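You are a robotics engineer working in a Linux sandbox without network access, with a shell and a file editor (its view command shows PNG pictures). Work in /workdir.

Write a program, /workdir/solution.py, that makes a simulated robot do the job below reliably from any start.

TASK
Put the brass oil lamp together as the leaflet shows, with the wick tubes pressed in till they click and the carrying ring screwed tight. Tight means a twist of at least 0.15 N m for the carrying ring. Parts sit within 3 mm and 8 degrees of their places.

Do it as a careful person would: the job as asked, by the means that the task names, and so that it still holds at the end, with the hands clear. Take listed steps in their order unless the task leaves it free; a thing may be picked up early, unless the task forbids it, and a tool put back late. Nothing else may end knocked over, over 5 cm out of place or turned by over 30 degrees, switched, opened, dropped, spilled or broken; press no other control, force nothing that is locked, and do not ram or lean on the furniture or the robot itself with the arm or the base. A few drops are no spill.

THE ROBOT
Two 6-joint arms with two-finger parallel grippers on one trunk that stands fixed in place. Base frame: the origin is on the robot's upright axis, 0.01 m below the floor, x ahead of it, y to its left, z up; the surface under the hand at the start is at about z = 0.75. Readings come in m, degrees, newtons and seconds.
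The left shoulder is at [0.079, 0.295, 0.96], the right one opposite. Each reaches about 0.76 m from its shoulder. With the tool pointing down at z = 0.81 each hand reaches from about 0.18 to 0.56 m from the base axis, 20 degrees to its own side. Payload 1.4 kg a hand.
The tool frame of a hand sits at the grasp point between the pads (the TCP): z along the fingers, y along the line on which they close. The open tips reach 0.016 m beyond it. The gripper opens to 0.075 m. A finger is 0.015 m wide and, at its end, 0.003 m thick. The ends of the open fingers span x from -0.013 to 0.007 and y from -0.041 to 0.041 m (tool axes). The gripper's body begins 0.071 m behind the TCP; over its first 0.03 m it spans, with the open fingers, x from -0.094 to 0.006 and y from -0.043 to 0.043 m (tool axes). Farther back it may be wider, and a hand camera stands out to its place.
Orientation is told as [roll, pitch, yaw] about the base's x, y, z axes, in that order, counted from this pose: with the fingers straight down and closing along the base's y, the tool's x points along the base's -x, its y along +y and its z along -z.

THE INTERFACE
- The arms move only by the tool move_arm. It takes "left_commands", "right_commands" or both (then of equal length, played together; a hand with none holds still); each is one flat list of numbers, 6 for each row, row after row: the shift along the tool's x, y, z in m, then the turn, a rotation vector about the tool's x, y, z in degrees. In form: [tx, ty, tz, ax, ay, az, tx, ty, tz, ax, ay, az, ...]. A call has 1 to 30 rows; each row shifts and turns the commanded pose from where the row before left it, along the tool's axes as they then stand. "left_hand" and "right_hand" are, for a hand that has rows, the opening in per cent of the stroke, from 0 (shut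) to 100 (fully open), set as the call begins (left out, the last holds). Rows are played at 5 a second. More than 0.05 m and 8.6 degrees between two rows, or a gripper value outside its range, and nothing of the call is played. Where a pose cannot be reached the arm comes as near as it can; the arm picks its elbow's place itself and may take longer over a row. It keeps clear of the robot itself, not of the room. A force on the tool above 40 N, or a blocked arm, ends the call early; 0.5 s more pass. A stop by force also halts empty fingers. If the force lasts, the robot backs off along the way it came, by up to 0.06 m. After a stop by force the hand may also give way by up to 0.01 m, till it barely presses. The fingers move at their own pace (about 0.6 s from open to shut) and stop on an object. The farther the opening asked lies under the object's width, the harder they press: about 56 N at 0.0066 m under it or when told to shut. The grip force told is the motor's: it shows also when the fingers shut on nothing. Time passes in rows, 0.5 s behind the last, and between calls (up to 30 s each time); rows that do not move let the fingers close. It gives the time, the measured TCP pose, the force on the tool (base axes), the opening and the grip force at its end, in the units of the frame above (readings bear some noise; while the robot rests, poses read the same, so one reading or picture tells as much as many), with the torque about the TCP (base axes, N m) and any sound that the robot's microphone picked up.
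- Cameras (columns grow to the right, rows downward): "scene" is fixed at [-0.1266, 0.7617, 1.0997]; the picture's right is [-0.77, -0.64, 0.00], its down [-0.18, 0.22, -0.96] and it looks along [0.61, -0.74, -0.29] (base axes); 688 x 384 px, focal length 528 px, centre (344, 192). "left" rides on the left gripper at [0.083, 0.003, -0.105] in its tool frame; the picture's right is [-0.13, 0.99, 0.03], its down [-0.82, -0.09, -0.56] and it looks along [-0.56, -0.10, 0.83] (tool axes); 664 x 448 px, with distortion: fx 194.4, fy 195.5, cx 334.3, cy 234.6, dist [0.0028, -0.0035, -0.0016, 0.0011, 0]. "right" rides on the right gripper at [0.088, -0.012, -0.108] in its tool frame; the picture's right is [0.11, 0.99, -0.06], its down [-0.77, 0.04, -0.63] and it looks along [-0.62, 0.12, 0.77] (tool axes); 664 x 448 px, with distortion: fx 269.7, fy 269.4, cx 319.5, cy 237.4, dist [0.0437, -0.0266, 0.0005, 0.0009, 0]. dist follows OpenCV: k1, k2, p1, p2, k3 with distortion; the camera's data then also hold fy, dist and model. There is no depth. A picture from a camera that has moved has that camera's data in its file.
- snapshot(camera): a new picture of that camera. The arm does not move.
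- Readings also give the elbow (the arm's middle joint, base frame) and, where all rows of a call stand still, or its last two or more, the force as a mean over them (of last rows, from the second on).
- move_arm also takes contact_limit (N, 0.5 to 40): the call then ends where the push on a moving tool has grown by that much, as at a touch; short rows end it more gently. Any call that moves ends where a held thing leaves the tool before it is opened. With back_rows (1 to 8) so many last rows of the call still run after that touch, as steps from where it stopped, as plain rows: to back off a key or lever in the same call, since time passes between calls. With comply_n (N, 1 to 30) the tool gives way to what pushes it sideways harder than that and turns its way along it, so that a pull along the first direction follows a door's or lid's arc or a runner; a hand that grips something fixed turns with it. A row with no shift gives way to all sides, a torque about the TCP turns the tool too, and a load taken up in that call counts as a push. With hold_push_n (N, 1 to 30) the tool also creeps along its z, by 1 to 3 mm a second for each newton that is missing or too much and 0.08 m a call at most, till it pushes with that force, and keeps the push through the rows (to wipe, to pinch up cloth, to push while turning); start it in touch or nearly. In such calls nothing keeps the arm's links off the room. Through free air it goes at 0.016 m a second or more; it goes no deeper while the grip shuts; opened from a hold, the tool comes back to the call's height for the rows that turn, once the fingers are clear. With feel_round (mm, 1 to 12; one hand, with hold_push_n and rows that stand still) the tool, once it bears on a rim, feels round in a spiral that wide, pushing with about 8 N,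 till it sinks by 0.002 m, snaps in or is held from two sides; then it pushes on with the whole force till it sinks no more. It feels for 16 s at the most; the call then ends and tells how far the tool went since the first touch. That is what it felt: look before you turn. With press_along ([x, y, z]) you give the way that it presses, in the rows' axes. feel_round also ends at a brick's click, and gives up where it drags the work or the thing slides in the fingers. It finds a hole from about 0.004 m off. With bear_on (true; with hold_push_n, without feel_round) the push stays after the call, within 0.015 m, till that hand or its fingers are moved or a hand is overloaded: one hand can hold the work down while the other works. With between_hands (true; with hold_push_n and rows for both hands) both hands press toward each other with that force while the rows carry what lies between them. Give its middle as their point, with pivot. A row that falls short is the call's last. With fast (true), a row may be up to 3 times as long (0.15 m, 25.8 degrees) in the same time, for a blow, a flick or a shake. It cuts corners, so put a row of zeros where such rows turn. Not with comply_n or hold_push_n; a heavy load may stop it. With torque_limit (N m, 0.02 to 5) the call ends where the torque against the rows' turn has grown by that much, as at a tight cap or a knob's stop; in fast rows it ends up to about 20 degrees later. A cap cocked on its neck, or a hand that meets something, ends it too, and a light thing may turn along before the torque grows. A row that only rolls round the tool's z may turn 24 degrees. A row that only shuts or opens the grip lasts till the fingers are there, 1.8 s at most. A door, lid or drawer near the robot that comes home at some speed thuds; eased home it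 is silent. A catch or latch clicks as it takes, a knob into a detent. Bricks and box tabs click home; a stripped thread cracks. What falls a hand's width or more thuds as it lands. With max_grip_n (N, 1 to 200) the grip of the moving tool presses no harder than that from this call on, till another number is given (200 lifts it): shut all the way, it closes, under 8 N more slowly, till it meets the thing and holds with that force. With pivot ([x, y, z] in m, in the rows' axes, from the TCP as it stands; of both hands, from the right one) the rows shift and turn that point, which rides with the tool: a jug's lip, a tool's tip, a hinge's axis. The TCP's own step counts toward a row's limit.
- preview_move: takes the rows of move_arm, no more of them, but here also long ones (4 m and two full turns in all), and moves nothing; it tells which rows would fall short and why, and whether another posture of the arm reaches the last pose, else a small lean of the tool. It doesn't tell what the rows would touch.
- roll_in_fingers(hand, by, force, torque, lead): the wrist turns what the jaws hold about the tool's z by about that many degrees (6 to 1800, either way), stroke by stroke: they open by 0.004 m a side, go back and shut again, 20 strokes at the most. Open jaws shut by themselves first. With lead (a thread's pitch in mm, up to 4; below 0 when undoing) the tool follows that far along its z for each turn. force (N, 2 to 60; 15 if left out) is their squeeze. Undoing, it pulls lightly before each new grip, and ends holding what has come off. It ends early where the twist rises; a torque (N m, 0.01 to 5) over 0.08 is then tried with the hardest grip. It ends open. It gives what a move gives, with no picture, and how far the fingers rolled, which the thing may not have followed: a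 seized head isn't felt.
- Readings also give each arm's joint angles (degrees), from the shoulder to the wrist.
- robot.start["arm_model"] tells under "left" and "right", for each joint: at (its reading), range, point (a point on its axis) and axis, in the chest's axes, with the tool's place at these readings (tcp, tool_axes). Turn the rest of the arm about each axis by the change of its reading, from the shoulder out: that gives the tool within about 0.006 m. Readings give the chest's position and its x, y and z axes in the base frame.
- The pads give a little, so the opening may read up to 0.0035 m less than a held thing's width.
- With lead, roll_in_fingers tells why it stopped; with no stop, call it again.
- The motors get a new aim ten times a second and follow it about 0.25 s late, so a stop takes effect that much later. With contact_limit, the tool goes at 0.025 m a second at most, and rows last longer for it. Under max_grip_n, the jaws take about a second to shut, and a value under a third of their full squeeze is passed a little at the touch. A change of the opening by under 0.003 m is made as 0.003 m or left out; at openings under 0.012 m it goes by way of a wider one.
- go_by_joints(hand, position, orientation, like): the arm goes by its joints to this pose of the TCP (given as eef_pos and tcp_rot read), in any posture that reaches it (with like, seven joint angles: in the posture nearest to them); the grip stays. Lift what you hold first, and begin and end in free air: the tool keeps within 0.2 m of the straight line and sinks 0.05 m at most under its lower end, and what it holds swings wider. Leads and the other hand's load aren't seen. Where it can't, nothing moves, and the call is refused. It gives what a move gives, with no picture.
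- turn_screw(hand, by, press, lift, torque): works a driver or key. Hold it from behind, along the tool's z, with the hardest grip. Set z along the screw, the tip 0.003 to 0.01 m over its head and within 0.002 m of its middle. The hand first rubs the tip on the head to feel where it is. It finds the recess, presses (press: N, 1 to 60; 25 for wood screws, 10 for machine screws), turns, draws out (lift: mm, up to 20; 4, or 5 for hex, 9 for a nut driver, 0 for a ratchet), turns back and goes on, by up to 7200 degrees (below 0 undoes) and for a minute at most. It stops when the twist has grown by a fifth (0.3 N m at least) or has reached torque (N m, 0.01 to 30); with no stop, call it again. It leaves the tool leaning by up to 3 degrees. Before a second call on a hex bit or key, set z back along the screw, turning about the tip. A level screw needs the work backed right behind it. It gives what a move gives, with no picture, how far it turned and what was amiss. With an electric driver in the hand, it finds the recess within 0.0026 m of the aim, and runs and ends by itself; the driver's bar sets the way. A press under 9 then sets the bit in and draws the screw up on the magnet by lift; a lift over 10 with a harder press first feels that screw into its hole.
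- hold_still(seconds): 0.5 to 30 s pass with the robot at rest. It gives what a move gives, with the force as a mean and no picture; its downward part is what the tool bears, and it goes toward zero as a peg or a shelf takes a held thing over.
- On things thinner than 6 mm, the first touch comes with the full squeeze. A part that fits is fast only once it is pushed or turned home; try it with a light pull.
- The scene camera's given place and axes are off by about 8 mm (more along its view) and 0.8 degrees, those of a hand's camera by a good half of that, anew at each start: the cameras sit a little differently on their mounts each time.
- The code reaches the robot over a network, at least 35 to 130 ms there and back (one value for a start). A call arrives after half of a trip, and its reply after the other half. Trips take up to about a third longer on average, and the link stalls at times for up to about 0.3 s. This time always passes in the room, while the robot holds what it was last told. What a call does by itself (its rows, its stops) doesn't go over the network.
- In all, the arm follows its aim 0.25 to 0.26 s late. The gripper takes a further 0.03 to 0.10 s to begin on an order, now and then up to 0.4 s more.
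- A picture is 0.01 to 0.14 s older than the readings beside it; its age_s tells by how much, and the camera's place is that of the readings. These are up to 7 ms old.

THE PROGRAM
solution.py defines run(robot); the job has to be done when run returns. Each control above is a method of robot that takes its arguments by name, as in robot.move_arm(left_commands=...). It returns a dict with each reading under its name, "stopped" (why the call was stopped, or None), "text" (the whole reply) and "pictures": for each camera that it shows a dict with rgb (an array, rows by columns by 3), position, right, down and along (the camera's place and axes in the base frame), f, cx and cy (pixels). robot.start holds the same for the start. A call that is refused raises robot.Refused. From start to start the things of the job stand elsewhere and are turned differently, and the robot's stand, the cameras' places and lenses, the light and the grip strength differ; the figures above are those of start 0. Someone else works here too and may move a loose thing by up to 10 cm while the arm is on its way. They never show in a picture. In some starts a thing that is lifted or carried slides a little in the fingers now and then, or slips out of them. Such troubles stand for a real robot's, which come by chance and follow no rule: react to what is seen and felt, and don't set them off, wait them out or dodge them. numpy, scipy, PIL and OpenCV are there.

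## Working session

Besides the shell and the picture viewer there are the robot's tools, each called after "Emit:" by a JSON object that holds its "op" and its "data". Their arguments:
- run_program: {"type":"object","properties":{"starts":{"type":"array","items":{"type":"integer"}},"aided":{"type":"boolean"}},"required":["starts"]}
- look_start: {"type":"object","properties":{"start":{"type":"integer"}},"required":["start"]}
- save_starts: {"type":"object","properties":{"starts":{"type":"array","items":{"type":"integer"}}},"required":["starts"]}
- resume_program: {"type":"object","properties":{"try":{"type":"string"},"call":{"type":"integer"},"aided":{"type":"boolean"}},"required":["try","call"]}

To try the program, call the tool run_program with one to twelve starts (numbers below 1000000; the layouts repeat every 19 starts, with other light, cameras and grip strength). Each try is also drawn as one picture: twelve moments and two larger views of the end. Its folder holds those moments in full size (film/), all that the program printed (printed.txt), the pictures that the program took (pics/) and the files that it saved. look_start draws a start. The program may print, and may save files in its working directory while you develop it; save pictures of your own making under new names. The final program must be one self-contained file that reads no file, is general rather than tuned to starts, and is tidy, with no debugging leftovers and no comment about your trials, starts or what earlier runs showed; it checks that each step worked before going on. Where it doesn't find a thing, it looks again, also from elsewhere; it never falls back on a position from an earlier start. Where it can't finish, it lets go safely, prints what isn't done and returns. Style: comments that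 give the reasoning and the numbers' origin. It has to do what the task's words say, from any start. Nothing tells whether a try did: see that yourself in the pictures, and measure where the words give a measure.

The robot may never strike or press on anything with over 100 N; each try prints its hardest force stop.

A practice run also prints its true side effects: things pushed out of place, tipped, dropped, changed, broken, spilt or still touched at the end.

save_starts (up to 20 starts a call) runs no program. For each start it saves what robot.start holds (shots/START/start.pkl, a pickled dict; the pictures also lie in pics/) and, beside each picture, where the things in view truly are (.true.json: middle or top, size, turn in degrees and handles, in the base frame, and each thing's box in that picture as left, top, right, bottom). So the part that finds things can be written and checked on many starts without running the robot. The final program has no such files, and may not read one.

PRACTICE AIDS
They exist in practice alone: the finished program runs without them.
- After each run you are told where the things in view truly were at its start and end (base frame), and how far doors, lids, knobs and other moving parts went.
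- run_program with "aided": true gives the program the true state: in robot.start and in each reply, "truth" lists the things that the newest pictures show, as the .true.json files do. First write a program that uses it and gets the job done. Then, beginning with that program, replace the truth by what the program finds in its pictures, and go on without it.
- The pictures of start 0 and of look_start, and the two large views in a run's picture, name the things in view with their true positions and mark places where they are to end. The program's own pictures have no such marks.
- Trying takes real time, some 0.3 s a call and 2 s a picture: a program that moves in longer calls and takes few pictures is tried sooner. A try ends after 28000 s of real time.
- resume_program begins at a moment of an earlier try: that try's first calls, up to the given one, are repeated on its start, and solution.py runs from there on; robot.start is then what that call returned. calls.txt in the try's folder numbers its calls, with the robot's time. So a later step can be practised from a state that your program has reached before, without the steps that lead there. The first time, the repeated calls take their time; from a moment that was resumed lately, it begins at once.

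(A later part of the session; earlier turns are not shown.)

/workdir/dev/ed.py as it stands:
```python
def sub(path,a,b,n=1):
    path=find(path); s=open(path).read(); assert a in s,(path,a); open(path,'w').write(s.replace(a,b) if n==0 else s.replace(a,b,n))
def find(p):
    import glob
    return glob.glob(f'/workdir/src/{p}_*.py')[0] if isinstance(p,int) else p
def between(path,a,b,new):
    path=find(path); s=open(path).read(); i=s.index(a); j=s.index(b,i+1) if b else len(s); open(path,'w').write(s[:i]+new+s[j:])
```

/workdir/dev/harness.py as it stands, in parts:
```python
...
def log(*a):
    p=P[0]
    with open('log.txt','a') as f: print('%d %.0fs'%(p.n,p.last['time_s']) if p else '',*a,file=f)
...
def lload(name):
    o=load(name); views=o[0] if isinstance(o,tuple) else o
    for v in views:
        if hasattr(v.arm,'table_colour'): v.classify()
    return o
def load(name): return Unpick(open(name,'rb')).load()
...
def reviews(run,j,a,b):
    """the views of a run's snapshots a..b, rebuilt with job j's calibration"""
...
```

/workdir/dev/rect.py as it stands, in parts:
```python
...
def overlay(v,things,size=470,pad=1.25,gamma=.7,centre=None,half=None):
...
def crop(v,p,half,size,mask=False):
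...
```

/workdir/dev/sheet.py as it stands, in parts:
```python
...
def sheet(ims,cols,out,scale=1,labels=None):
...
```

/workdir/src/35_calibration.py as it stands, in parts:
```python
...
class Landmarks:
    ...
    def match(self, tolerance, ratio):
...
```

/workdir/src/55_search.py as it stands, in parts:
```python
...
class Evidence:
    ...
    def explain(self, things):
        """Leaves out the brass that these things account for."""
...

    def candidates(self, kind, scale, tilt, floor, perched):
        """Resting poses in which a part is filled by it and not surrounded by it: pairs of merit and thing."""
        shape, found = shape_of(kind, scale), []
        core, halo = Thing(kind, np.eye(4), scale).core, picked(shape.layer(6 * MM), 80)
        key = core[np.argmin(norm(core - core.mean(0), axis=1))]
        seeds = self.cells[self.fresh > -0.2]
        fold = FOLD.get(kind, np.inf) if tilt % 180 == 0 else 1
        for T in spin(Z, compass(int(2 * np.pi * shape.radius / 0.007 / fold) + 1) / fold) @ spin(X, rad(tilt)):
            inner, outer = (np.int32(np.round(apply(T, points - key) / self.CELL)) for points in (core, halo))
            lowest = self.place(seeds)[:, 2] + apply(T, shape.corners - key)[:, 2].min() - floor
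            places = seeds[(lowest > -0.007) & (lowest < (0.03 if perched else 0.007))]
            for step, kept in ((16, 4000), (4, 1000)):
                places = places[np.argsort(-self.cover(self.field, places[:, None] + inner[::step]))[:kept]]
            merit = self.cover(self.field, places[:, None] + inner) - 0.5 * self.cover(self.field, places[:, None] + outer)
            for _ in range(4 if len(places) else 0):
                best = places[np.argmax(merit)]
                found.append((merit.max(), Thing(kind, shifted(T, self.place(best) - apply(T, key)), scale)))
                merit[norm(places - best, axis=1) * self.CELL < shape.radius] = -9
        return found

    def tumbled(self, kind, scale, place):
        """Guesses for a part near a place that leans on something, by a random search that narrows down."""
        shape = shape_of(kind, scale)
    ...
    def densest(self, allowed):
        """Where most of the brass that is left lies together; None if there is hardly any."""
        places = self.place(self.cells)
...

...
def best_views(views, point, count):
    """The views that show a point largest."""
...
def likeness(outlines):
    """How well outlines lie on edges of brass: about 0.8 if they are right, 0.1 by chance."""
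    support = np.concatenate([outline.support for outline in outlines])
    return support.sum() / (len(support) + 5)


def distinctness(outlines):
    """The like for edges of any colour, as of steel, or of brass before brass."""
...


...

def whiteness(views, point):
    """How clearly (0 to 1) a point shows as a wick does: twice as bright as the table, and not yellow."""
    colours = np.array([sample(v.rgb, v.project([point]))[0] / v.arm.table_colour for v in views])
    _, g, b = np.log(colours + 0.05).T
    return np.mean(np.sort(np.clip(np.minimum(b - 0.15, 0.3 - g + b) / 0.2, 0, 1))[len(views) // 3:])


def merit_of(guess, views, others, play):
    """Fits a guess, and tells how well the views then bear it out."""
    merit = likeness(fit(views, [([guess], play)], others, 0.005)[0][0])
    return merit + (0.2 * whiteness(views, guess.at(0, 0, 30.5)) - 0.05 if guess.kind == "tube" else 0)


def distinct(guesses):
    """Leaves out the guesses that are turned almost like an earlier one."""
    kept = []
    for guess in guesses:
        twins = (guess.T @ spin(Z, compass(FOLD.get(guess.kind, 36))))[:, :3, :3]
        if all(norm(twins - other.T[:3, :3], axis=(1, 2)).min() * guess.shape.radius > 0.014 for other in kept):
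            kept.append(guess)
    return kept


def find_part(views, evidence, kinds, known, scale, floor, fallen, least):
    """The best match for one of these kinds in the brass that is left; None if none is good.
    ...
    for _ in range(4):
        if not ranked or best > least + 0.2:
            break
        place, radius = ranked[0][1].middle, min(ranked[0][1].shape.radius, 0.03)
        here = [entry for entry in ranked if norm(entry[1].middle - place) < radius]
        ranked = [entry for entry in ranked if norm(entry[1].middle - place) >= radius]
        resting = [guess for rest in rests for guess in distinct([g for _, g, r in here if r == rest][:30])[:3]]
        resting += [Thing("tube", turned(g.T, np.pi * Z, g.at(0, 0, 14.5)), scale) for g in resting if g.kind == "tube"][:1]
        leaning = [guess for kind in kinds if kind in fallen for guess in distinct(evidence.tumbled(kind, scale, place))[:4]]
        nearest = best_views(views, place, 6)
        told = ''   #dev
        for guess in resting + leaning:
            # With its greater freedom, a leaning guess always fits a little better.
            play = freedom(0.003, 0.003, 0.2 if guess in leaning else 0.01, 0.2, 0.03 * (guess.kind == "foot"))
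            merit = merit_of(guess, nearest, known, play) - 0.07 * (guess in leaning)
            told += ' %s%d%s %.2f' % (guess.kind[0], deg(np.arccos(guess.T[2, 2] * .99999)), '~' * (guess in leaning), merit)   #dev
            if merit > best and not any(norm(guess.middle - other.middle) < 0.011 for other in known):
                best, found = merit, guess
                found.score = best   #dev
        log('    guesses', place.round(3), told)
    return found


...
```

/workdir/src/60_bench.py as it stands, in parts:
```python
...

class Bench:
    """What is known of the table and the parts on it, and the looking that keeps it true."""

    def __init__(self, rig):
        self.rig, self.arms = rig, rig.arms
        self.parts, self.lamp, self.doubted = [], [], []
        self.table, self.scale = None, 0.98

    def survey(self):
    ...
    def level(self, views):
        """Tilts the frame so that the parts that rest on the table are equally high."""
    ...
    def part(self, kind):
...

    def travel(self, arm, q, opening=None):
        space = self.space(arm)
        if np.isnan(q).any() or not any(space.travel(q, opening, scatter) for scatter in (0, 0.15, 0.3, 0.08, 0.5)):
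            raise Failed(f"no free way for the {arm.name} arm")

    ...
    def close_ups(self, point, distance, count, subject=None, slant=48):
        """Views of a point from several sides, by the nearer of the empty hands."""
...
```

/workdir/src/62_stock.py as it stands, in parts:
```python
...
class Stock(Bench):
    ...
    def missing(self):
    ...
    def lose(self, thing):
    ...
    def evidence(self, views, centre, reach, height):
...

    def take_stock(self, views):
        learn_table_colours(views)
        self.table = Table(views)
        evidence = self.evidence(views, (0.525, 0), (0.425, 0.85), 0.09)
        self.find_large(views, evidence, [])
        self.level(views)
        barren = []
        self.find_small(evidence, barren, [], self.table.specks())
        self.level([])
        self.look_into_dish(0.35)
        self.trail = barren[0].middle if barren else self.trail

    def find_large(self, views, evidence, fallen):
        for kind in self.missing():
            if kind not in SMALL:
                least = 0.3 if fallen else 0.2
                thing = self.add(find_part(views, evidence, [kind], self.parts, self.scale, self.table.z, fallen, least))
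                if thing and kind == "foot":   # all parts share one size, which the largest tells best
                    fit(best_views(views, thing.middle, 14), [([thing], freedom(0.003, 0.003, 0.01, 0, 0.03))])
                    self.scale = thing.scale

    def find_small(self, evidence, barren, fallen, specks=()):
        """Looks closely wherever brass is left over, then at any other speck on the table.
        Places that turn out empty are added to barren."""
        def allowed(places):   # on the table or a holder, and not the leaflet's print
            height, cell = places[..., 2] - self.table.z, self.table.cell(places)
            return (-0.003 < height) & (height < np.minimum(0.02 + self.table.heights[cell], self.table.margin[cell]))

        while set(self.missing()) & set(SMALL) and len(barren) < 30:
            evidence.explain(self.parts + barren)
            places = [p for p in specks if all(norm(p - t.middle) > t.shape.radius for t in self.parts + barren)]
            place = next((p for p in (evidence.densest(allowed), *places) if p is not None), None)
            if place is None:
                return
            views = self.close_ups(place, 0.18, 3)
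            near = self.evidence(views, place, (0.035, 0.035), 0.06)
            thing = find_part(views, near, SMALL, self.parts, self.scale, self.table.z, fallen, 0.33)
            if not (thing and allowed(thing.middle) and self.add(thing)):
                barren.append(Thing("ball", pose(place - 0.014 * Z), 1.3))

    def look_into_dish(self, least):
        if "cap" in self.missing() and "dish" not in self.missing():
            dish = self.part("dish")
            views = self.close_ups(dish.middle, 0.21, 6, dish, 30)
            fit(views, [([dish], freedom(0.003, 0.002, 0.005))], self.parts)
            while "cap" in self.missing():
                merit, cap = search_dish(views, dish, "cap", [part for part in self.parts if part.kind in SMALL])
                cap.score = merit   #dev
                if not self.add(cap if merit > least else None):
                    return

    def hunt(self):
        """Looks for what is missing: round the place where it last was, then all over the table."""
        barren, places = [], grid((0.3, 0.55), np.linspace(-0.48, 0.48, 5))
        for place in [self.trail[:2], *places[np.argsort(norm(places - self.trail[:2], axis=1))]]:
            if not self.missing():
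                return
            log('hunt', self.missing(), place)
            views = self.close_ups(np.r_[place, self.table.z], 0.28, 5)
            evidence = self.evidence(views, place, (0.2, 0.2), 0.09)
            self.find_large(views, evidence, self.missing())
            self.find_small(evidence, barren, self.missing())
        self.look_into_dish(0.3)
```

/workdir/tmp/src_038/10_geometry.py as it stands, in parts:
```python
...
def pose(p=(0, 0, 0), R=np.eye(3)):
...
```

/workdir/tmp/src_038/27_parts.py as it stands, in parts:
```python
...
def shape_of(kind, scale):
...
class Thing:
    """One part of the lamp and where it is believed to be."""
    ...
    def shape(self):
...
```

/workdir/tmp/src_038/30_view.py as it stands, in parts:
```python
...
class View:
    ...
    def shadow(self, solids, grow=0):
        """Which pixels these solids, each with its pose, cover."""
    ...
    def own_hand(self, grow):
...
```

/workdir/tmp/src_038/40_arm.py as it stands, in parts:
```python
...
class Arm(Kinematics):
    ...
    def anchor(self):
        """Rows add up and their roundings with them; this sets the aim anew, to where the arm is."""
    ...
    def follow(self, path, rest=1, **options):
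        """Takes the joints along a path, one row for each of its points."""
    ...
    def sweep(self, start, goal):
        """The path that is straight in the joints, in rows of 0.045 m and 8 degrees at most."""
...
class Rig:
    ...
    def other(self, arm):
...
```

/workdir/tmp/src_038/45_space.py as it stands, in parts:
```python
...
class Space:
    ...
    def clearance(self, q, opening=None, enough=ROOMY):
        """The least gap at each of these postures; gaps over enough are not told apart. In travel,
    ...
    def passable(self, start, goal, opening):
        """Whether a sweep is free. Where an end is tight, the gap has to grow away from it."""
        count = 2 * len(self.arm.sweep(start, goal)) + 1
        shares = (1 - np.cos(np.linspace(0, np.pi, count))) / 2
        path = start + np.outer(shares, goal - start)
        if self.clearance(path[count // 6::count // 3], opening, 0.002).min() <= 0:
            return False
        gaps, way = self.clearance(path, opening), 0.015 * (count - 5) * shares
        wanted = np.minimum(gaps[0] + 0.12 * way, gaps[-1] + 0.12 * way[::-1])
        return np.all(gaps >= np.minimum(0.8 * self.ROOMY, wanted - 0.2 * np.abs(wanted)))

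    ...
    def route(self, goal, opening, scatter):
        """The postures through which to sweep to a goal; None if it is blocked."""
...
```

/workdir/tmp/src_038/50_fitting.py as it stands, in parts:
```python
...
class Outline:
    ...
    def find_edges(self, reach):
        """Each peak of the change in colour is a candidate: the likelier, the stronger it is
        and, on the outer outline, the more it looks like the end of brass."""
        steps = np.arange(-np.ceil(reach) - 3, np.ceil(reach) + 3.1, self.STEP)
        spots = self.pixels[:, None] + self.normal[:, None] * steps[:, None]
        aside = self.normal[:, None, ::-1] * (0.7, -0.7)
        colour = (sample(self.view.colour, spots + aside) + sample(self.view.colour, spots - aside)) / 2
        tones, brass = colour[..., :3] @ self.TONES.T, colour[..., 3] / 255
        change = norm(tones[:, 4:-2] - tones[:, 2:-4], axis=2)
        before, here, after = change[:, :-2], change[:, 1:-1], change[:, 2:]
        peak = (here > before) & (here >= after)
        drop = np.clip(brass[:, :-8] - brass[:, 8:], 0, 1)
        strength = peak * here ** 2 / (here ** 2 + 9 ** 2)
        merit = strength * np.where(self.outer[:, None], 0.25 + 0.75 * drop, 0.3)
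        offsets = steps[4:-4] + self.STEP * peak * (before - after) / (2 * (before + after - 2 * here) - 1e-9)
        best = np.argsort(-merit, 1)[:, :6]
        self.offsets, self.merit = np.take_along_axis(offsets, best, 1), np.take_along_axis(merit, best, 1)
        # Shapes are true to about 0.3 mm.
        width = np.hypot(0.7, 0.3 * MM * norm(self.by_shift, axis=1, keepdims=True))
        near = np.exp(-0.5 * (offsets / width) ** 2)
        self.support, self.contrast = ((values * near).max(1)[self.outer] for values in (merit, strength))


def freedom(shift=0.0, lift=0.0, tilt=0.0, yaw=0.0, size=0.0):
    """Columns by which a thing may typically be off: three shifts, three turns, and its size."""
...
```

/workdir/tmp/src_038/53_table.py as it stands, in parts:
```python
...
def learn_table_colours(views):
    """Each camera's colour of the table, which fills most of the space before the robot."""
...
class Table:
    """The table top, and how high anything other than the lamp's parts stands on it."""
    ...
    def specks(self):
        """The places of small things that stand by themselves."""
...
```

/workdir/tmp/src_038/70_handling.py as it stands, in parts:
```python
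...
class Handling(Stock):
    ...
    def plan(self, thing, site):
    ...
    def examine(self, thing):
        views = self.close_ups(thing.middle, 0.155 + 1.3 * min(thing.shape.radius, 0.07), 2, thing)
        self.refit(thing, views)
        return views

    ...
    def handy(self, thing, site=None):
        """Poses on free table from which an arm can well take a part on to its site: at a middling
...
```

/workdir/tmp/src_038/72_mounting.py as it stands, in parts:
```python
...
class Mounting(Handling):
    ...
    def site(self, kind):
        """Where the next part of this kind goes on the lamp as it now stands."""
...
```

View /workdir/tmp/s.png

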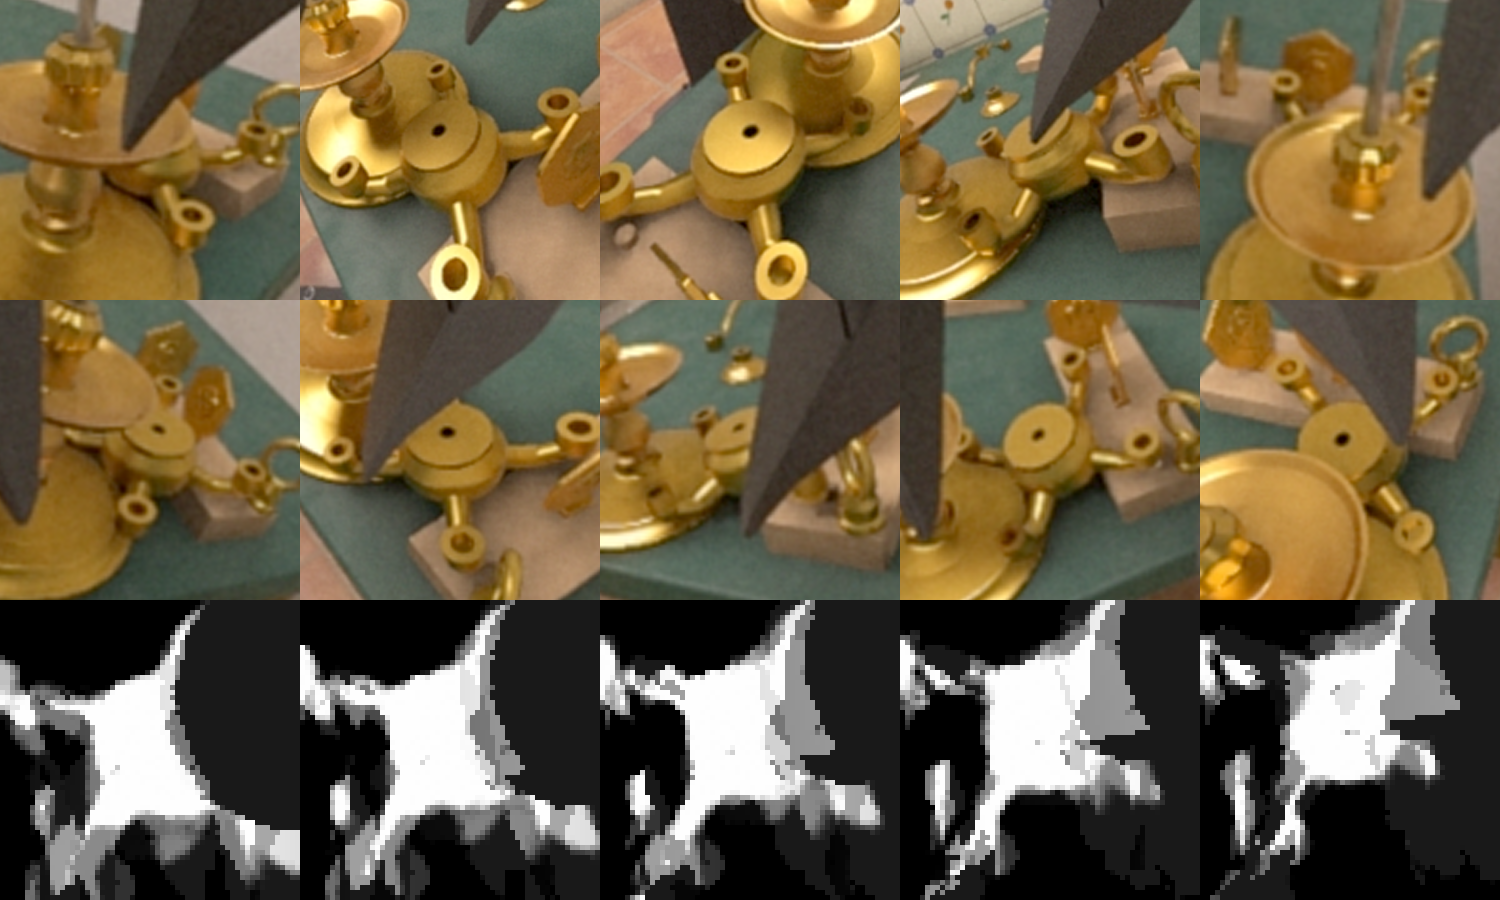

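```bash
cd /workdir/dev && cat > t_b.py <<'E'
from rect import *
sol.log=print
ims=[]
def allc(os_):
    c=np.concatenate([ (np.minimum(o.merit/.3,1)*np.exp(-.5*(o.offsets/.8)**2)).max(1)[~o.outer] for o in os_]); return c.sum()/(len(c)+5)
for run,a,b,kind in(('038_start9',317,333,'dish'),('038_start12',520,534,'font'),('038_start12',535,549,'font')):
    n,j=load(f'/workdir/runs/{run}/ck_setback1.pkl')
    for arm in j.arms:
        if arm.held: j.lose(arm.held); arm.held=None
    V=reviews(run,j,a,b); t=time.time()
    ev=j.evidence(V,j.trail,(.2,.2),.09); ev.explain(j.parts)
    res=[]
    for tilt in RESTS[kind]:
        c=sorted(ev.candidates(kind,j.scale,tilt,j.table.z,True),key=lambda p:-p[0])
        for g in distinct([g for _,g in c][:30])[:3]:
            s=''
            for k in range(3):
                o=fit(V,[([g],freedom(.003,.003,.15,.2))],j.parts,.005)[0][0]
                s+=' | %d %.2f %.2f %.2f'%(deg(np.arccos(g.T[2,2])),likeness(o),distinctness(o),allc(o))
            print(s,g.middle); res.append((likeness(o),g))
    g=max(res,key=lambda p:p[0])[1]
    ims+=[overlay(v,[g],300) for v in V]
sheet(ims,5,'/workdir/tmp/s.png')
E
python t_b.py
```

```text
 | 1 0.66 0.71 0.46 | 1 0.66 0.73 0.47 | 1 0.67 0.74 0.47 [0.4774 0.4266 0.7601]
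 | 178 0.64 0.69 0.00 | 178 0.65 0.69 0.00 | 178 0.64 0.69 0.00 [0.4781 0.4267 0.7661]
 | 178 0.64 0.68 0.00 | 178 0.65 0.69 0.00 | 178 0.65 0.69 0.00 [0.4781 0.4268 0.7661]
 | 178 0.64 0.68 0.00 | 178 0.65 0.70 0.00 | 178 0.65 0.70 0.00 [0.4782 0.4267 0.766 ]
 | 10 0.34 0.54 0.71 | 10 0.34 0.54 0.71 | 10 0.33 0.53 0.72 [ 0.4148 -0.2527  0.7732]
 | 3 0.11 0.26 0.21 | 6 0.17 0.30 0.34 | 8 0.23 0.36 0.45 [ 0.4158 -0.253   0.7735]
 | 3 0.11 0.23 0.20 | 4 0.12 0.24 0.20 | 6 0.14 0.27 0.25 [ 0.4073 -0.2567  0.7739]
 | 178 0.12 0.29 0.31 | 177 0.16 0.34 0.36 | 176 0.17 0.33 0.37 [ 0.4152 -0.2532  0.7752]
 | 178 0.10 0.26 0.25 | 176 0.13 0.29 0.32 | 176 0.16 0.34 0.37 [ 0.4151 -0.2535  0.775 ]
 | 176 0.09 0.23 0.25 | 175 0.12 0.28 0.29 | 172 0.14 0.28 0.29 [ 0.4154 -0.2571  0.7715]
 | 10 0.36 0.57 0.68 | 10 0.36 0.57 0.69 | 10 0.35 0.57 0.68 [ 0.4134 -0.2523  0.7739]
 | 10 0.30 0.48 0.60 | 10 0.36 0.57 0.68 | 10 0.36 0.56 0.68 [ 0.4135 -0.2523  0.7739]
 | 4 0.11 0.25 0.25 | 4 0.11 0.24 0.26 | 5 0.11 0.25 0.24 [ 0.4286 -0.254   0.7728]
 | 174 0.13 0.29 0.24 | 172 0.14 0.32 0.31 | 171 0.15 0.34 0.27 [ 0.423  -0.2604  0.762 ]
 | 176 0.14 0.28 0.29 | 175 0.15 0.29 0.31 | 175 0.15 0.30 0.29 [ 0.4198 -0.2532  0.7645]
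 | 173 0.16 0.32 0.32 | 172 0.17 0.33 0.29 | 170 0.16 0.33 0.26 [ 0.4142 -0.2522  0.7754]
```

View /workdir/tmp/s.png

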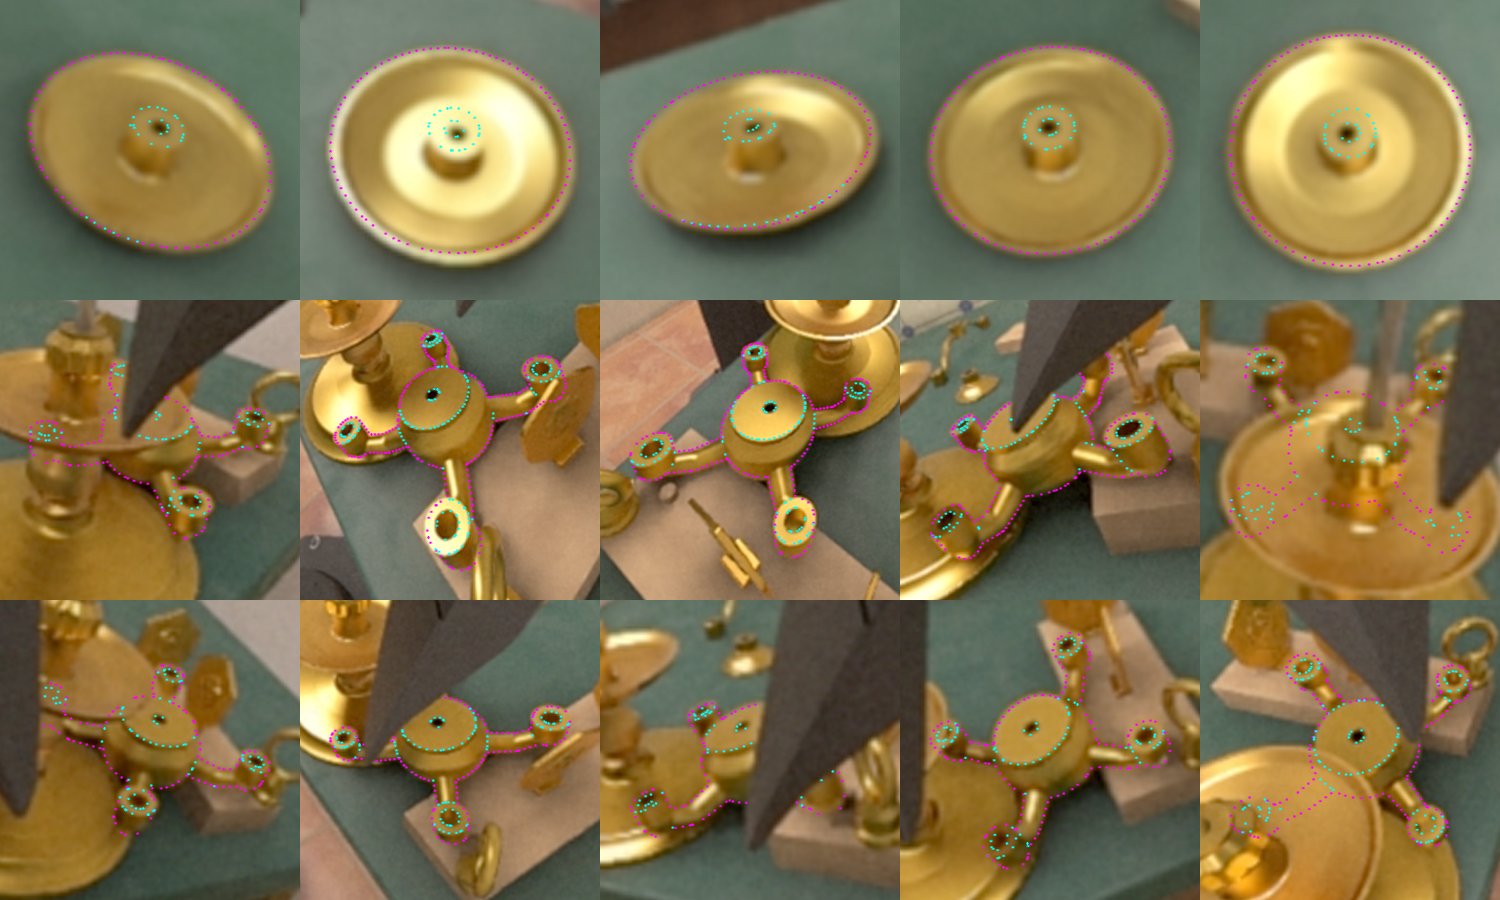

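```bash
cd /workdir/dev && python - <<'E'
from ed import *
sub(50,'''        self.support, self.contrast = ((values * near).max(1)[self.outer] for values in (merit, strength))
''','''        support, contrast = (merit * near).max(1), (strength * near).max(1)
        self.support, self.contrast, self.detail = support[self.outer], contrast[self.outer], contrast[~self.outer]
''')
sub(55,'''    """How well outlines lie on edges of brass: about 0.8 if they are right, 0.1 by chance."""
    support = np.concatenate([outline.support for outline in outlines])
    return support.sum() / (len(support) + 5)
''','''    """How well outlines lie on edges of brass: about 0.7 if they are right, 0.1 by chance.
    Inner edges add to it as far as they are met better than by chance (0.3)."""
    support = np.concatenate([outline.support for outline in outlines])
    detail = np.concatenate([outline.detail for outline in outlines])
    return support.sum() / (len(support) + 5) + 0.3 * (detail - 0.3).sum() / (len(detail) + 15)
''')
between(55,'def merit_of(','def distinct(','''def rated(guesses, views, others, tilt):
    """Fits the guesses, which may tilt by about so much. Returns pairs of merit and guess, the best first."""
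    pairs = []
    for guess in guesses:
        play = freedom(0.003, 0.003, tilt, 0.2, 0.03 * (guess.kind == "foot"))
        merit = likeness(fit(views, [([guess], play)], others, 0.005)[0][0]) - 0.35 * tilt   # freedom flatters a fit
        if guess.kind == "tube":
            merit += 0.2 * whiteness(views, guess.at(0, 0, 30.5)) - 0.05
        if not any(norm(guess.middle - other.middle) < 0.011 for other in others):
            pairs.append((merit, guess))
    return sorted(pairs, key=lambda pair: -pair[0])


''')
between(55,'        leaning = [guess for kind','    return found\n\n\ndef dish_floor','''        nearest = best_views(views, place, 6)
        pairs = rated(resting, nearest, known, 0.01)
        leaning = [copy.copy(guess) for _, guess in pairs if guess.kind in fallen][:3]
        for kind in set(kinds) & set(fallen):
            leaning += distinct(evidence.tumbled(kind, scale, place))[:4]
        pairs += rated(leaning, nearest, known, 0.2)
        log('    guesses', place.round(3), ' '.join('%s%d%s %.2f' % (g.kind[0], deg(np.arccos(g.T[2, 2] * .99999)), '~' * (g in leaning), m) for m, g in sorted(pairs, key=lambda p: -p[0])[:8]))
        best, found = max([(best, found)] + pairs, key=lambda pair: pair[0])
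    if found:   #dev
        found.score = best   #dev
''')
between(62,'    def take_stock(','    def look_into_dish(','''    def take_stock(self, views):
        learn_table_colours(views)
        self.table = Table(views)
        evidence = self.evidence(views, (0.525, 0), (0.425, 0.85), 0.09)
        self.find_large(views, evidence, [], 0.2)
        self.level(views)
        barren = []
        self.look_closely(evidence, barren, [], self.table.specks())
        self.level([])
        self.look_into_dish(0.35)
        self.trail = barren[0].middle if barren else self.trail

    def find_large(self, views, evidence, fallen, least):
        for kind in self.missing():
            if kind not in SMALL:
                thing = self.add(find_part(views, evidence, [kind], self.parts, self.scale, self.table.z, fallen, least))
                if thing and kind == "foot":   # all parts share one size, which the largest tells best
                    fit(best_views(views, thing.middle, 14), [([thing], freedom(0.003, 0.003, 0.01, 0, 0.03))])
                    self.scale = thing.scale

    def look_closely(self, evidence, barren, fallen, specks=()):
        """Goes to wherever brass is left over, then to any other speck on the table.
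        Places that turn out empty are added to barren."""
        def allowed(places):   # on the table or on something low, and not the leaflet's print
            height, cell = places[..., 2] - self.table.z, self.table.cell(places)
            top = np.maximum(0.02 + self.table.heights[cell], 0.045 * bool(fallen))
            return (-0.003 < height) & (height < np.minimum(top, self.table.margin[cell]))

        while self.missing() and len(barren) < 30:
            evidence.explain(self.parts + barren)
            places = [p for p in specks if all(norm(p - t.middle) > t.shape.radius for t in self.parts + barren)]
            place = next((p for p in (evidence.densest(allowed), *places) if p is not None), None)
            if place is None:
                return
            count, size = len(self.parts), max(shape_of(kind, self.scale).radius for kind in self.missing())
            views = self.close_ups(place, viewing_distance(size), 4 if fallen else 3)
            near = self.evidence(views, place, (1.8 * size,) * 2, 0.08 if fallen else 0.06)
            self.find_large(views, near, fallen, 0.33)
            if set(self.missing()) & set(SMALL):
                thing = find_part(views, near, SMALL, self.parts, self.scale, self.table.z, fallen, 0.33)
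                self.add(thing if thing and allowed(thing.middle) else None)
            if len(self.parts) == count:
                barren.append(Thing("ball", pose(place - 0.014 * Z), 1.3))

''')
sub(62,'''            self.find_large(views, evidence, self.missing())
            self.find_small(evidence, barren, self.missing())
''','''            fallen = [kind for kind in self.missing() if kind != "foot"]
            self.find_large(views, evidence, fallen, 0.5)
            self.look_closely(evidence, barren, fallen)
''')
sub(60,'''class Bench:''','''def viewing_distance(radius):
    """From this far, a thing fits into the picture between the open fingers."""
    return 0.155 + 1.3 * min(radius, 0.07)


class Bench:''')
sub(70,'0.155 + 1.3 * min(thing.shape.radius, 0.07)','viewing_distance(thing.shape.radius)')
E
cat > t_a.py <<'E'
from rect import *
sol.log=print
for run,a,b in(('038_start9',317,333),('038_start12',520,534),('038_start12',535,549)):
    n,j=load(f'/workdir/runs/{run}/ck_setback1.pkl')
    for arm in j.arms:
        if arm.held: j.lose(arm.held); arm.held=None
    V=reviews(run,j,a,b); t=time.time()
    ev=j.evidence(V,j.trail,(.2,.2),.09); j.find_large(V,ev,j.missing(),.33); print(time.time()-t)
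    t=j.parts[-1]; j.plan(t,j.site(t.kind)); j.plan(t,j.handy(t))
E
python t_a.py; cat t_hit.py; grep -h "seated" ../runs/03[78]*/log.txt | awk '{print $4}' | sort | uniq -c
```

```text
    guesses [0.48  0.426 0.765] d0 0.71 d1~ 0.64 d179~ 0.58 d178~ 0.57 d174 0.55 d173 0.53 d174 0.47 d4~ 0.43
found dish [0.477 0.427 0.76 ] 0.71 z 1.6
1.2818629741668701
plan dish [0.477 0.427 0.76 ] ('left', 0.61, (0, 0, 15), 51, array([ 0.378, -0.058,  0.82 ]))
plan dish [0.477 0.427 0.76 ] ('left', 0.93, (0, 0, 15), 43, array([0.425, 0.45 , 0.749]))
    guesses [ 0.416 -0.256  0.773] f10~ 0.39 f1 0.19 f179 0.13 f176~ 0.10 f179 0.09 f0 0.08 f0 0.07 f179 0.07
    guesses [ 0.446 -0.26   0.758] f0 0.05 f179 0.04 f179 0.04 f31~ 0.01 f85~ -0.00 f176~ -0.01 f176~ -0.02 f0~ -0.02
    guesses [ 0.386 -0.268  0.774] f158~ 0.10 f56~ 0.04 f0 0.02 f78~ -0.02 f111~ -0.03 f4~ -0.04
    guesses [ 0.427 -0.221  0.767] f0 0.05 f104~ -0.00 f2~ -0.01 f82~ -0.01 f70~ -0.02 f110~ -0.04
found font [ 0.415 -0.253  0.773] 0.39 z 8.2
4.826229095458984
plan font [ 0.415 -0.253  0.773] ('right', 0.66, (0, 0, 22), 31, array([ 0.4  , -0.171,  0.857]))
plan font [ 0.415 -0.253  0.773] ('right', 1.4, (0, 0, 22), 31, array([ 0.45 , -0.425,  0.744]))
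    guesses [ 0.417 -0.254  0.774] f10~ 0.40 f10~ 0.39 f0 0.28 f0 0.24 f179 0.14 f179 0.14 f179 0.10 f176~ 0.09
    guesses [ 0.453 -0.25   0.76 ] f0 0.06 f0 0.05 f179 0.03 f74~ 0.03 f74~ 0.02 f2~ -0.01 f5~ -0.02 f93~ -0.02
    guesses [ 0.386 -0.275  0.785] f179 0.04 f110~ 0.02 f87~ 0.01 f69~ 0.00 f176~ 0.00 f85~ -0.01
found font [ 0.413 -0.252  0.774] 0.4 z 8.9
3.818009376525879
plan font [ 0.413 -0.252  0.774] ('right', 0.47, (0, 0, 22), 31, array([ 0.4  , -0.171,  0.857]))
plan font [ 0.413 -0.252  0.774] ('right', 1.22, (0, 0, 22), 31, array([ 0.45 , -0.425,  0.744]))
from rect import *
run,ck,call=sys.argv[1],sys.argv[2],int(sys.argv[3])
n0,j=load(f'/workdir/runs/{run}/ck_{ck}.pkl')
R=[r for r in replies(f'/workdir/runs/{run}/replies.pkl') if n0<r[0]<=call and 'left_eef_pos' in r[3]]
for n,name,k,r in R:
    if name=='move_arm':
        a=j.arms[int('right_commands' in k)]; rows=np.reshape(k[a.name+'_commands'],(-1,6))
        print(n,a.name,len(rows),{x:y for x,y in k.items() if 'comm' not in x},'open',a.opening,deg(a.q).round())
        T=a.forward(a.q); sp=j.space(a)
        for i,row in enumerate([0*rows[0],*rows][:9]):
            T=T@pose(row[:3],rot(rad(row[3:]))); q=a.inverse(T); out=[]
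            for op in (a.opening,STROKE):
                c,rr=a.balls(q,hand_balls(op))
                g=[(cKDTree(p.surface).query(c)[0]-rr) for p in j.parts]; m=np.argmin([x.min() for x in g]); b=g[m].argmin()
                out.append('%s%d %.0f ball %s'%(j.parts[m].kind,j.lamp.index(j.parts[m]) if j.parts[m] in j.lamp else -1,g[m].min()/MM,(apply(inv(a.true_pose(q)),c[b])/MM).round()))
            print('   ',deg(q).round(),T[:3,3].round(3),*out)
    for a in j.arms: a.read(r)
     27 arm
     47 ball
     63 baluster
    140 cap
     55 dish
     40 font
     28 lid
     13 ring
     31 shield
    150 tube
```

```bash
cd /workdir/dev && python - <<'E'
from ed import *
sub(45,'''        wanted = np.minimum(gaps[0] + 0.12 * way, gaps[-1] + 0.12 * way[::-1])
''','''        ends, ways = gaps[[[0], [-1]]], np.array([way, way[::-1]])
        wanted = np.minimum(ends + 0.4 * ways, np.maximum(ends, 0.004) + 0.12 * ways).min(0)
''')
between(45,'    def travel(',None,'''    def paced(self, path, opening):
        """Spreads a path over more rows where it is tight, since a slow arm keeps to it better."""
        fine = np.linspace(np.vstack([self.arm.q, path[:-1]]), path, 5, axis=1)[:, 1:].reshape(-1, 6)
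        rows = np.cumsum(0.2 * self.ROOMY / np.clip(self.clearance(fine, opening), 0.2 * self.ROOMY, 0.8 * self.ROOMY))
        marks = np.linspace(0, rows[-1], round(rows[-1]) + 1)[1:]
        return np.transpose([np.interp(marks, rows, joint) for joint in fine.T])

    def travel(self, goal, opening=None, scatter=0):
        """Goes to a posture, and sets the fingers at whichever end has more room for them.
        Tells whether there was a way."""
        arm = self.arm
        under_way = max(opening or arm.opening, arm.opening,
                        key=lambda width: self.clearance(np.array([arm.q, goal]), width).min().round(3))
        stops = self.route(goal, under_way, scatter)
        if stops is None:
            return False
        path = self.paced(np.vstack([arm.sweep(a, b) for a, b in zip(stops, stops[1:])]), under_way)
        waiting = [arm.q] * 3 * int(under_way < arm.opening - 0.005 and self.clearance(arm.q) < 0.8 * self.ROOMY)
        arm.anchor()
        arm.follow(np.vstack(waiting + [path]), 2, opening=opening if opening == under_way else None)
        if opening and abs(opening - under_way) > 0.002:
            arm.follow([arm.q], 1, opening=opening)
        return True
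''')
E
cat > t_a.py <<'E'
from rect import *
import re,collections
D=collections.defaultdict(list)
for f in glob.glob('/workdir/runs/03[78]*/log.txt'):
    for l in open(f):
        m=re.match(r'(\d+) \S+ +seated (\w+) \[(.*?)\] \[(.*?)\] (\S+) (\S+)',l)
        if m:
            b=np.array(m[3].split(),float); D[m[2],len(b)>2].append((b.mean(),float(m[5]),float(m[6]),f.split('/')[-2][1:]+':'+m[1]))
for k in sorted(D):
    a=np.array([d[:3] for d in D[k]]); print(k,len(a),*[np.sort(a[:,i])[[0,1,min(4,len(a)-1),len(a)//2]].round(2) for i in range(3)],min(D[k])[3])
E
python t_a.py
```

```text
('arm', False) 7 [0.55 0.55 0.7  0.7 ] [0.35 0.5  0.58 0.54] [0.18 0.33 0.43 0.4 ] 37_start5:1014
('arm', True) 20 [0.52 0.65 0.72 0.79] [0.45 0.52 0.56 0.63] [0.28 0.33 0.43 0.47] 37_start5:1028
('ball', False) 9 [0.88 0.93 0.96 0.96] [0.41 0.43 0.53 0.53] [0.16 0.21 0.23 0.23] 37_start3:406
('ball', True) 38 [0.95 0.95 0.96 1.  ] [0.23 0.28 0.38 0.47] [0.06 0.07 0.09 0.12] 38_start12:519
('baluster', False) 11 [0.42 0.48 0.62 0.64] [0.47 0.56 0.62 0.64] [0.31 0.34 0.46 0.47] 37_start3:314
('baluster', True) 52 [0.96 0.96 0.96 1.  ] [0.29 0.32 0.34 0.43] [0.07 0.08 0.09 0.11] 38_start9:375
('cap', False) 28 [0.47 0.77 0.84 0.96] [0.45 0.48 0.52 0.58] [0.35 0.35 0.39 0.5 ] 37_start3:891
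('cap', True) 112 [0.03 0.12 0.21 0.92] [0.25 0.26 0.28 0.56] [0.08 0.09 0.09 0.41] 38_start18:870
('dish', False) 10 [0.8  0.82 0.87 0.88] [0.58 0.64 0.7  0.71] [0.43 0.5  0.54 0.55] 37_start0:339
('dish', True) 45 [0.95 0.96 0.97 0.99] [0.54 0.56 0.6  0.66] [0.35 0.37 0.38 0.48] 38_start4:960
('font', False) 8 [0.68 0.84 0.92 0.92] [0.55 0.55 0.62 0.62] [0.4  0.41 0.48 0.48] 37_start5:424
('font', True) 32 [0.81 0.81 0.84 0.98] [0.5  0.54 0.57 0.65] [0.38 0.39 0.4  0.51] 37_start5:548
('lid', False) 7 [0.82 0.82 0.96 0.94] [0.45 0.47 0.5  0.5 ] [0.19 0.24 0.32 0.32] 37_start5:955
('lid', True) 21 [0.72 0.74 0.93 0.97] [0.36 0.42 0.46 0.49] [0.2  0.23 0.26 0.32] 37_start5:1239
('ring', True) 13 [0.41 0.42 0.43 0.44] [0.58 0.59 0.66 0.67] [0.42 0.44 0.54 0.6 ] 38_start18:1248
('shield', False) 13 [0.7  0.78 0.82 0.82] [0.47 0.49 0.56 0.57] [0.34 0.36 0.41 0.5 ] 38_start4:1192
('shield', True) 18 [0.38 0.46 0.58 0.63] [0.51 0.56 0.62 0.7 ] [0.39 0.4  0.49 0.57] 38_start6:1119
('tube', False) 30 [0.48 0.49 0.5  0.94] [0.49 0.51 0.57 0.64] [0.25 0.25 0.35 0.45] 38_start6:595
('tube', True) 120 [0.62 0.72 0.75 0.99] [0.3  0.33 0.37 0.5 ] [0.18 0.18 0.24 0.4 ] 37_start5:1028
```

```bash
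cd /workdir/dev && python - <<'E'
from ed import *
sub(55,'''def whiteness(''','''def presence(views, part, parts):
    """The share of brass in those pixels where this part alone would show it; 0.6 if there are none."""
    brass, area = 0.6 * 20, 20
    for view in views:
        own = ndimage.binary_erosion(view.shadow([(part.shape, part.T)]))
        own &= ~view.shadow([(p.shape, p.T) for p in parts if p is not part], 2) & ~view.own_hand(3)
        brass, area = brass + view.colour[own, 3].sum() / 255, area + own.sum()
    return brass / area


def whiteness(''')
E
cat > t_seat.py <<'E'
from rect import *
import collections
D=collections.defaultdict(list)
def st(views,part,parts):
    twin=copy.copy(part); o=fit(views,[([twin],freedom(.001,.001,.01,.01))],[p for p in parts if p is not part],.002)[0][0]
    return presence(views,part,parts),distinctness(o),likeness(o)
for run in sys.argv[1:]:
    prev=None
    for f in sorted(glob.glob(f'/workdir/runs/{run}/d_*_[ci][fn]_*.pkl')):
        views,lamp,parts=lload(f); tag=run[1:]+':'+os.path.basename(f)[2:6]
        if '_cf_' in f:
            D[lamp[-1].kind,'cf'].append((*st(views,lamp[-1],parts),tag))
            if prev: D[lamp[-1].kind,'neg'].append((*st(prev[0],lamp[-1],prev[1]),tag))
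        else:
            for p in lamp[1:]: D[p.kind,'in'].append((*st(views,p,parts),tag))
        prev=views,parts
for k in sorted(D):
    a=np.array([d[:3] for d in D[k]]); s=-1 if k[1]=='neg' else 1
    print(k,len(a),*[np.sort(a[:,i])[::s][[0,1,min(4,len(a)-1),len(a)//2]].round(2) for i in range(3)],sorted(D[k])[::s][0][3])
E
python t_seat.py 037_start0 037_start3 037_start5 038_start4 038_start6 038_start8
```

```text
('arm', 'cf') 6 [0.62 0.81 0.93 0.88] [0.5  0.54 0.58 0.58] [0.38 0.42 0.5  0.49] 37_start5:1014
('arm', 'in') 13 [0.34 0.58 0.81 0.84] [0.45 0.52 0.56 0.59] [0.31 0.37 0.45 0.48] 37_start5:1239
('arm', 'neg') 6 [0.05 0.03 0.01 0.01] [0.19 0.17 0.13 0.15] [ 0.03  0.02 -0.01  0.  ] 38_start6:0862
('ball', 'cf') 6 [0.41 0.77 0.87 0.87] [0.41 0.43 0.56 0.52] [0.23 0.25 0.28 0.27] 38_start6:0344
('ball', 'in') 23 [0.6 0.6 0.6 0.6] [0.23 0.28 0.38 0.42] [0.08 0.09 0.11 0.17] 37_start3:0690
('ball', 'neg') 6 [0.05 0.04 0.04 0.04] [0.29 0.28 0.16 0.23] [0.07 0.07 0.04 0.05] 38_start6:0344
('baluster', 'cf') 6 [0.72 0.74 0.84 0.82] [0.56 0.57 0.67 0.64] [0.36 0.48 0.54 0.52] 38_start8:0308
('baluster', 'in') 23 [0.6 0.6 0.6 0.6] [0.29 0.34 0.35 0.41] [0.07 0.08 0.1  0.13] 37_start3:0690Traceback (most recent call last):
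  File "/workdir/dev/t_seat.py", line 19, in <module>
    print(k,len(a),*[np.sort(a[:,i])[::s][[0,1,min(4,len(a)-1),len(a)//2]].round(2) for i in range(3)],sorted(D[k])[::s][0][3])
                     ~~~~~~~~~~~~~~~~~~~~^^^^^^^^^^^^^^^^^^^^^^^^^^^^^^^^^
IndexError: index 1 is out of bounds for axis 0 with size 1
```

```bash
cd /workdir/dev && sed -i 's/\[\[0,1,min(4/[[0,min(1,len(a)-1),min(4/' t_seat.py && python t_seat.py 037_start0 037_start3 037_start5 038_start4 038_start6 038_start8 | tail -n +9; cat > t_b.py <<'E'
from rect import *
f=glob.glob('/workdir/runs/037_start5/d_1239_in*')[0]
views,lamp,parts=lload(f)
sheet([crop(v,lamp[0].at(0,0,150),.12,370,m) for m in (0,1) for v in views],4,'/workdir/tmp/s.png')
E
python t_b.py
```

```text
('baluster', 'neg') 1 [0.21 0.21 0.21 0.21] [0.25 0.25 0.25 0.25] [0.05 0.05 0.05 0.05] 37_start5:0275
('cap', 'cf') 24 [0.6  0.63 0.72 0.84] [0.45 0.48 0.52 0.58] [0.38 0.39 0.42 0.52] 38_start6:0650
('cap', 'in') 80 [0.32 0.33 0.34 0.75] [0.39 0.41 0.45 0.54] [0.24 0.29 0.32 0.46] 37_start5:1028
('cap', 'neg') 24 [0.52 0.36 0.21 0.05] [0.31 0.31 0.26 0.22] [0.15 0.12 0.1  0.06] 37_start5:0817
('dish', 'cf') 6 [0.82 0.83 0.94 0.91] [0.64 0.68 0.73 0.73] [0.57 0.6  0.64 0.64] 38_start4:0335
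('dish', 'in') 23 [0.92 0.94 0.97 0.98] [0.54 0.56 0.6  0.63] [0.4  0.44 0.46 0.52] 38_start4:0960
('dish', 'neg') 6 [0.01 0.01 0.   0.  ] [0.18 0.16 0.12 0.13] [ 0.03  0.   -0.01 -0.01] 38_start4:0335
('font', 'cf') 6 [0.79 0.9  0.96 0.96] [0.55 0.55 0.63 0.62] [0.51 0.52 0.56 0.56] 37_start5:0424
('font', 'in') 23 [0.68 0.7  0.81 0.95] [0.5  0.54 0.57 0.62] [0.42 0.43 0.45 0.48] 37_start5:0665
('font', 'neg') 6 [0.03 0.02 0.   0.01] [0.21 0.21 0.16 0.16] [ 0.04  0.03 -0.01 -0.01] 38_start6:0383
('lid', 'cf') 6 [0.43 0.51 0.82 0.78] [0.45 0.47 0.5  0.5 ] [0.25 0.3  0.39 0.38] 38_start6:0819
('lid', 'in') 14 [0.46 0.54 0.55 0.6 ] [0.36 0.42 0.46 0.49] [0.24 0.27 0.34 0.37] 38_start4:0960
('lid', 'neg') 6 [0.6  0.55 0.21 0.27] [0.46 0.44 0.38 0.39] [0.24 0.2  0.15 0.15] 37_start5:0955
('ring', 'in') 7 [0.43 0.47 0.71 0.62] [0.58 0.59 0.67 0.6 ] [0.46 0.52 0.62 0.61] 37_start3:1203
('shield', 'cf') 12 [0.78 0.78 0.85 0.85] [0.47 0.49 0.56 0.57] [0.37 0.4  0.48 0.53] 38_start6:1105
('shield', 'in') 12 [0.71 0.8  0.83 0.84] [0.51 0.56 0.62 0.63] [0.39 0.44 0.55 0.56] 38_start6:1119
('shield', 'neg') 12 [0.02 0.02 0.01 0.01] [0.3  0.29 0.2  0.16] [0.13 0.12 0.06 0.05] 38_start4:1192
('tube', 'cf') 24 [0.71 0.72 0.76 0.82] [0.49 0.51 0.59 0.64] [0.32 0.33 0.41 0.53] 38_start6:0473
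('tube', 'in') 88 [0.41 0.45 0.49 0.6 ] [0.3  0.33 0.37 0.48] [0.16 0.17 0.22 0.37] 37_start5:0548
('tube', 'neg') 24 [0.57 0.46 0.2  0.1 ] [0.35 0.35 0.32 0.22] [0.22 0.16 0.14 0.07] 38_start4:0527
```

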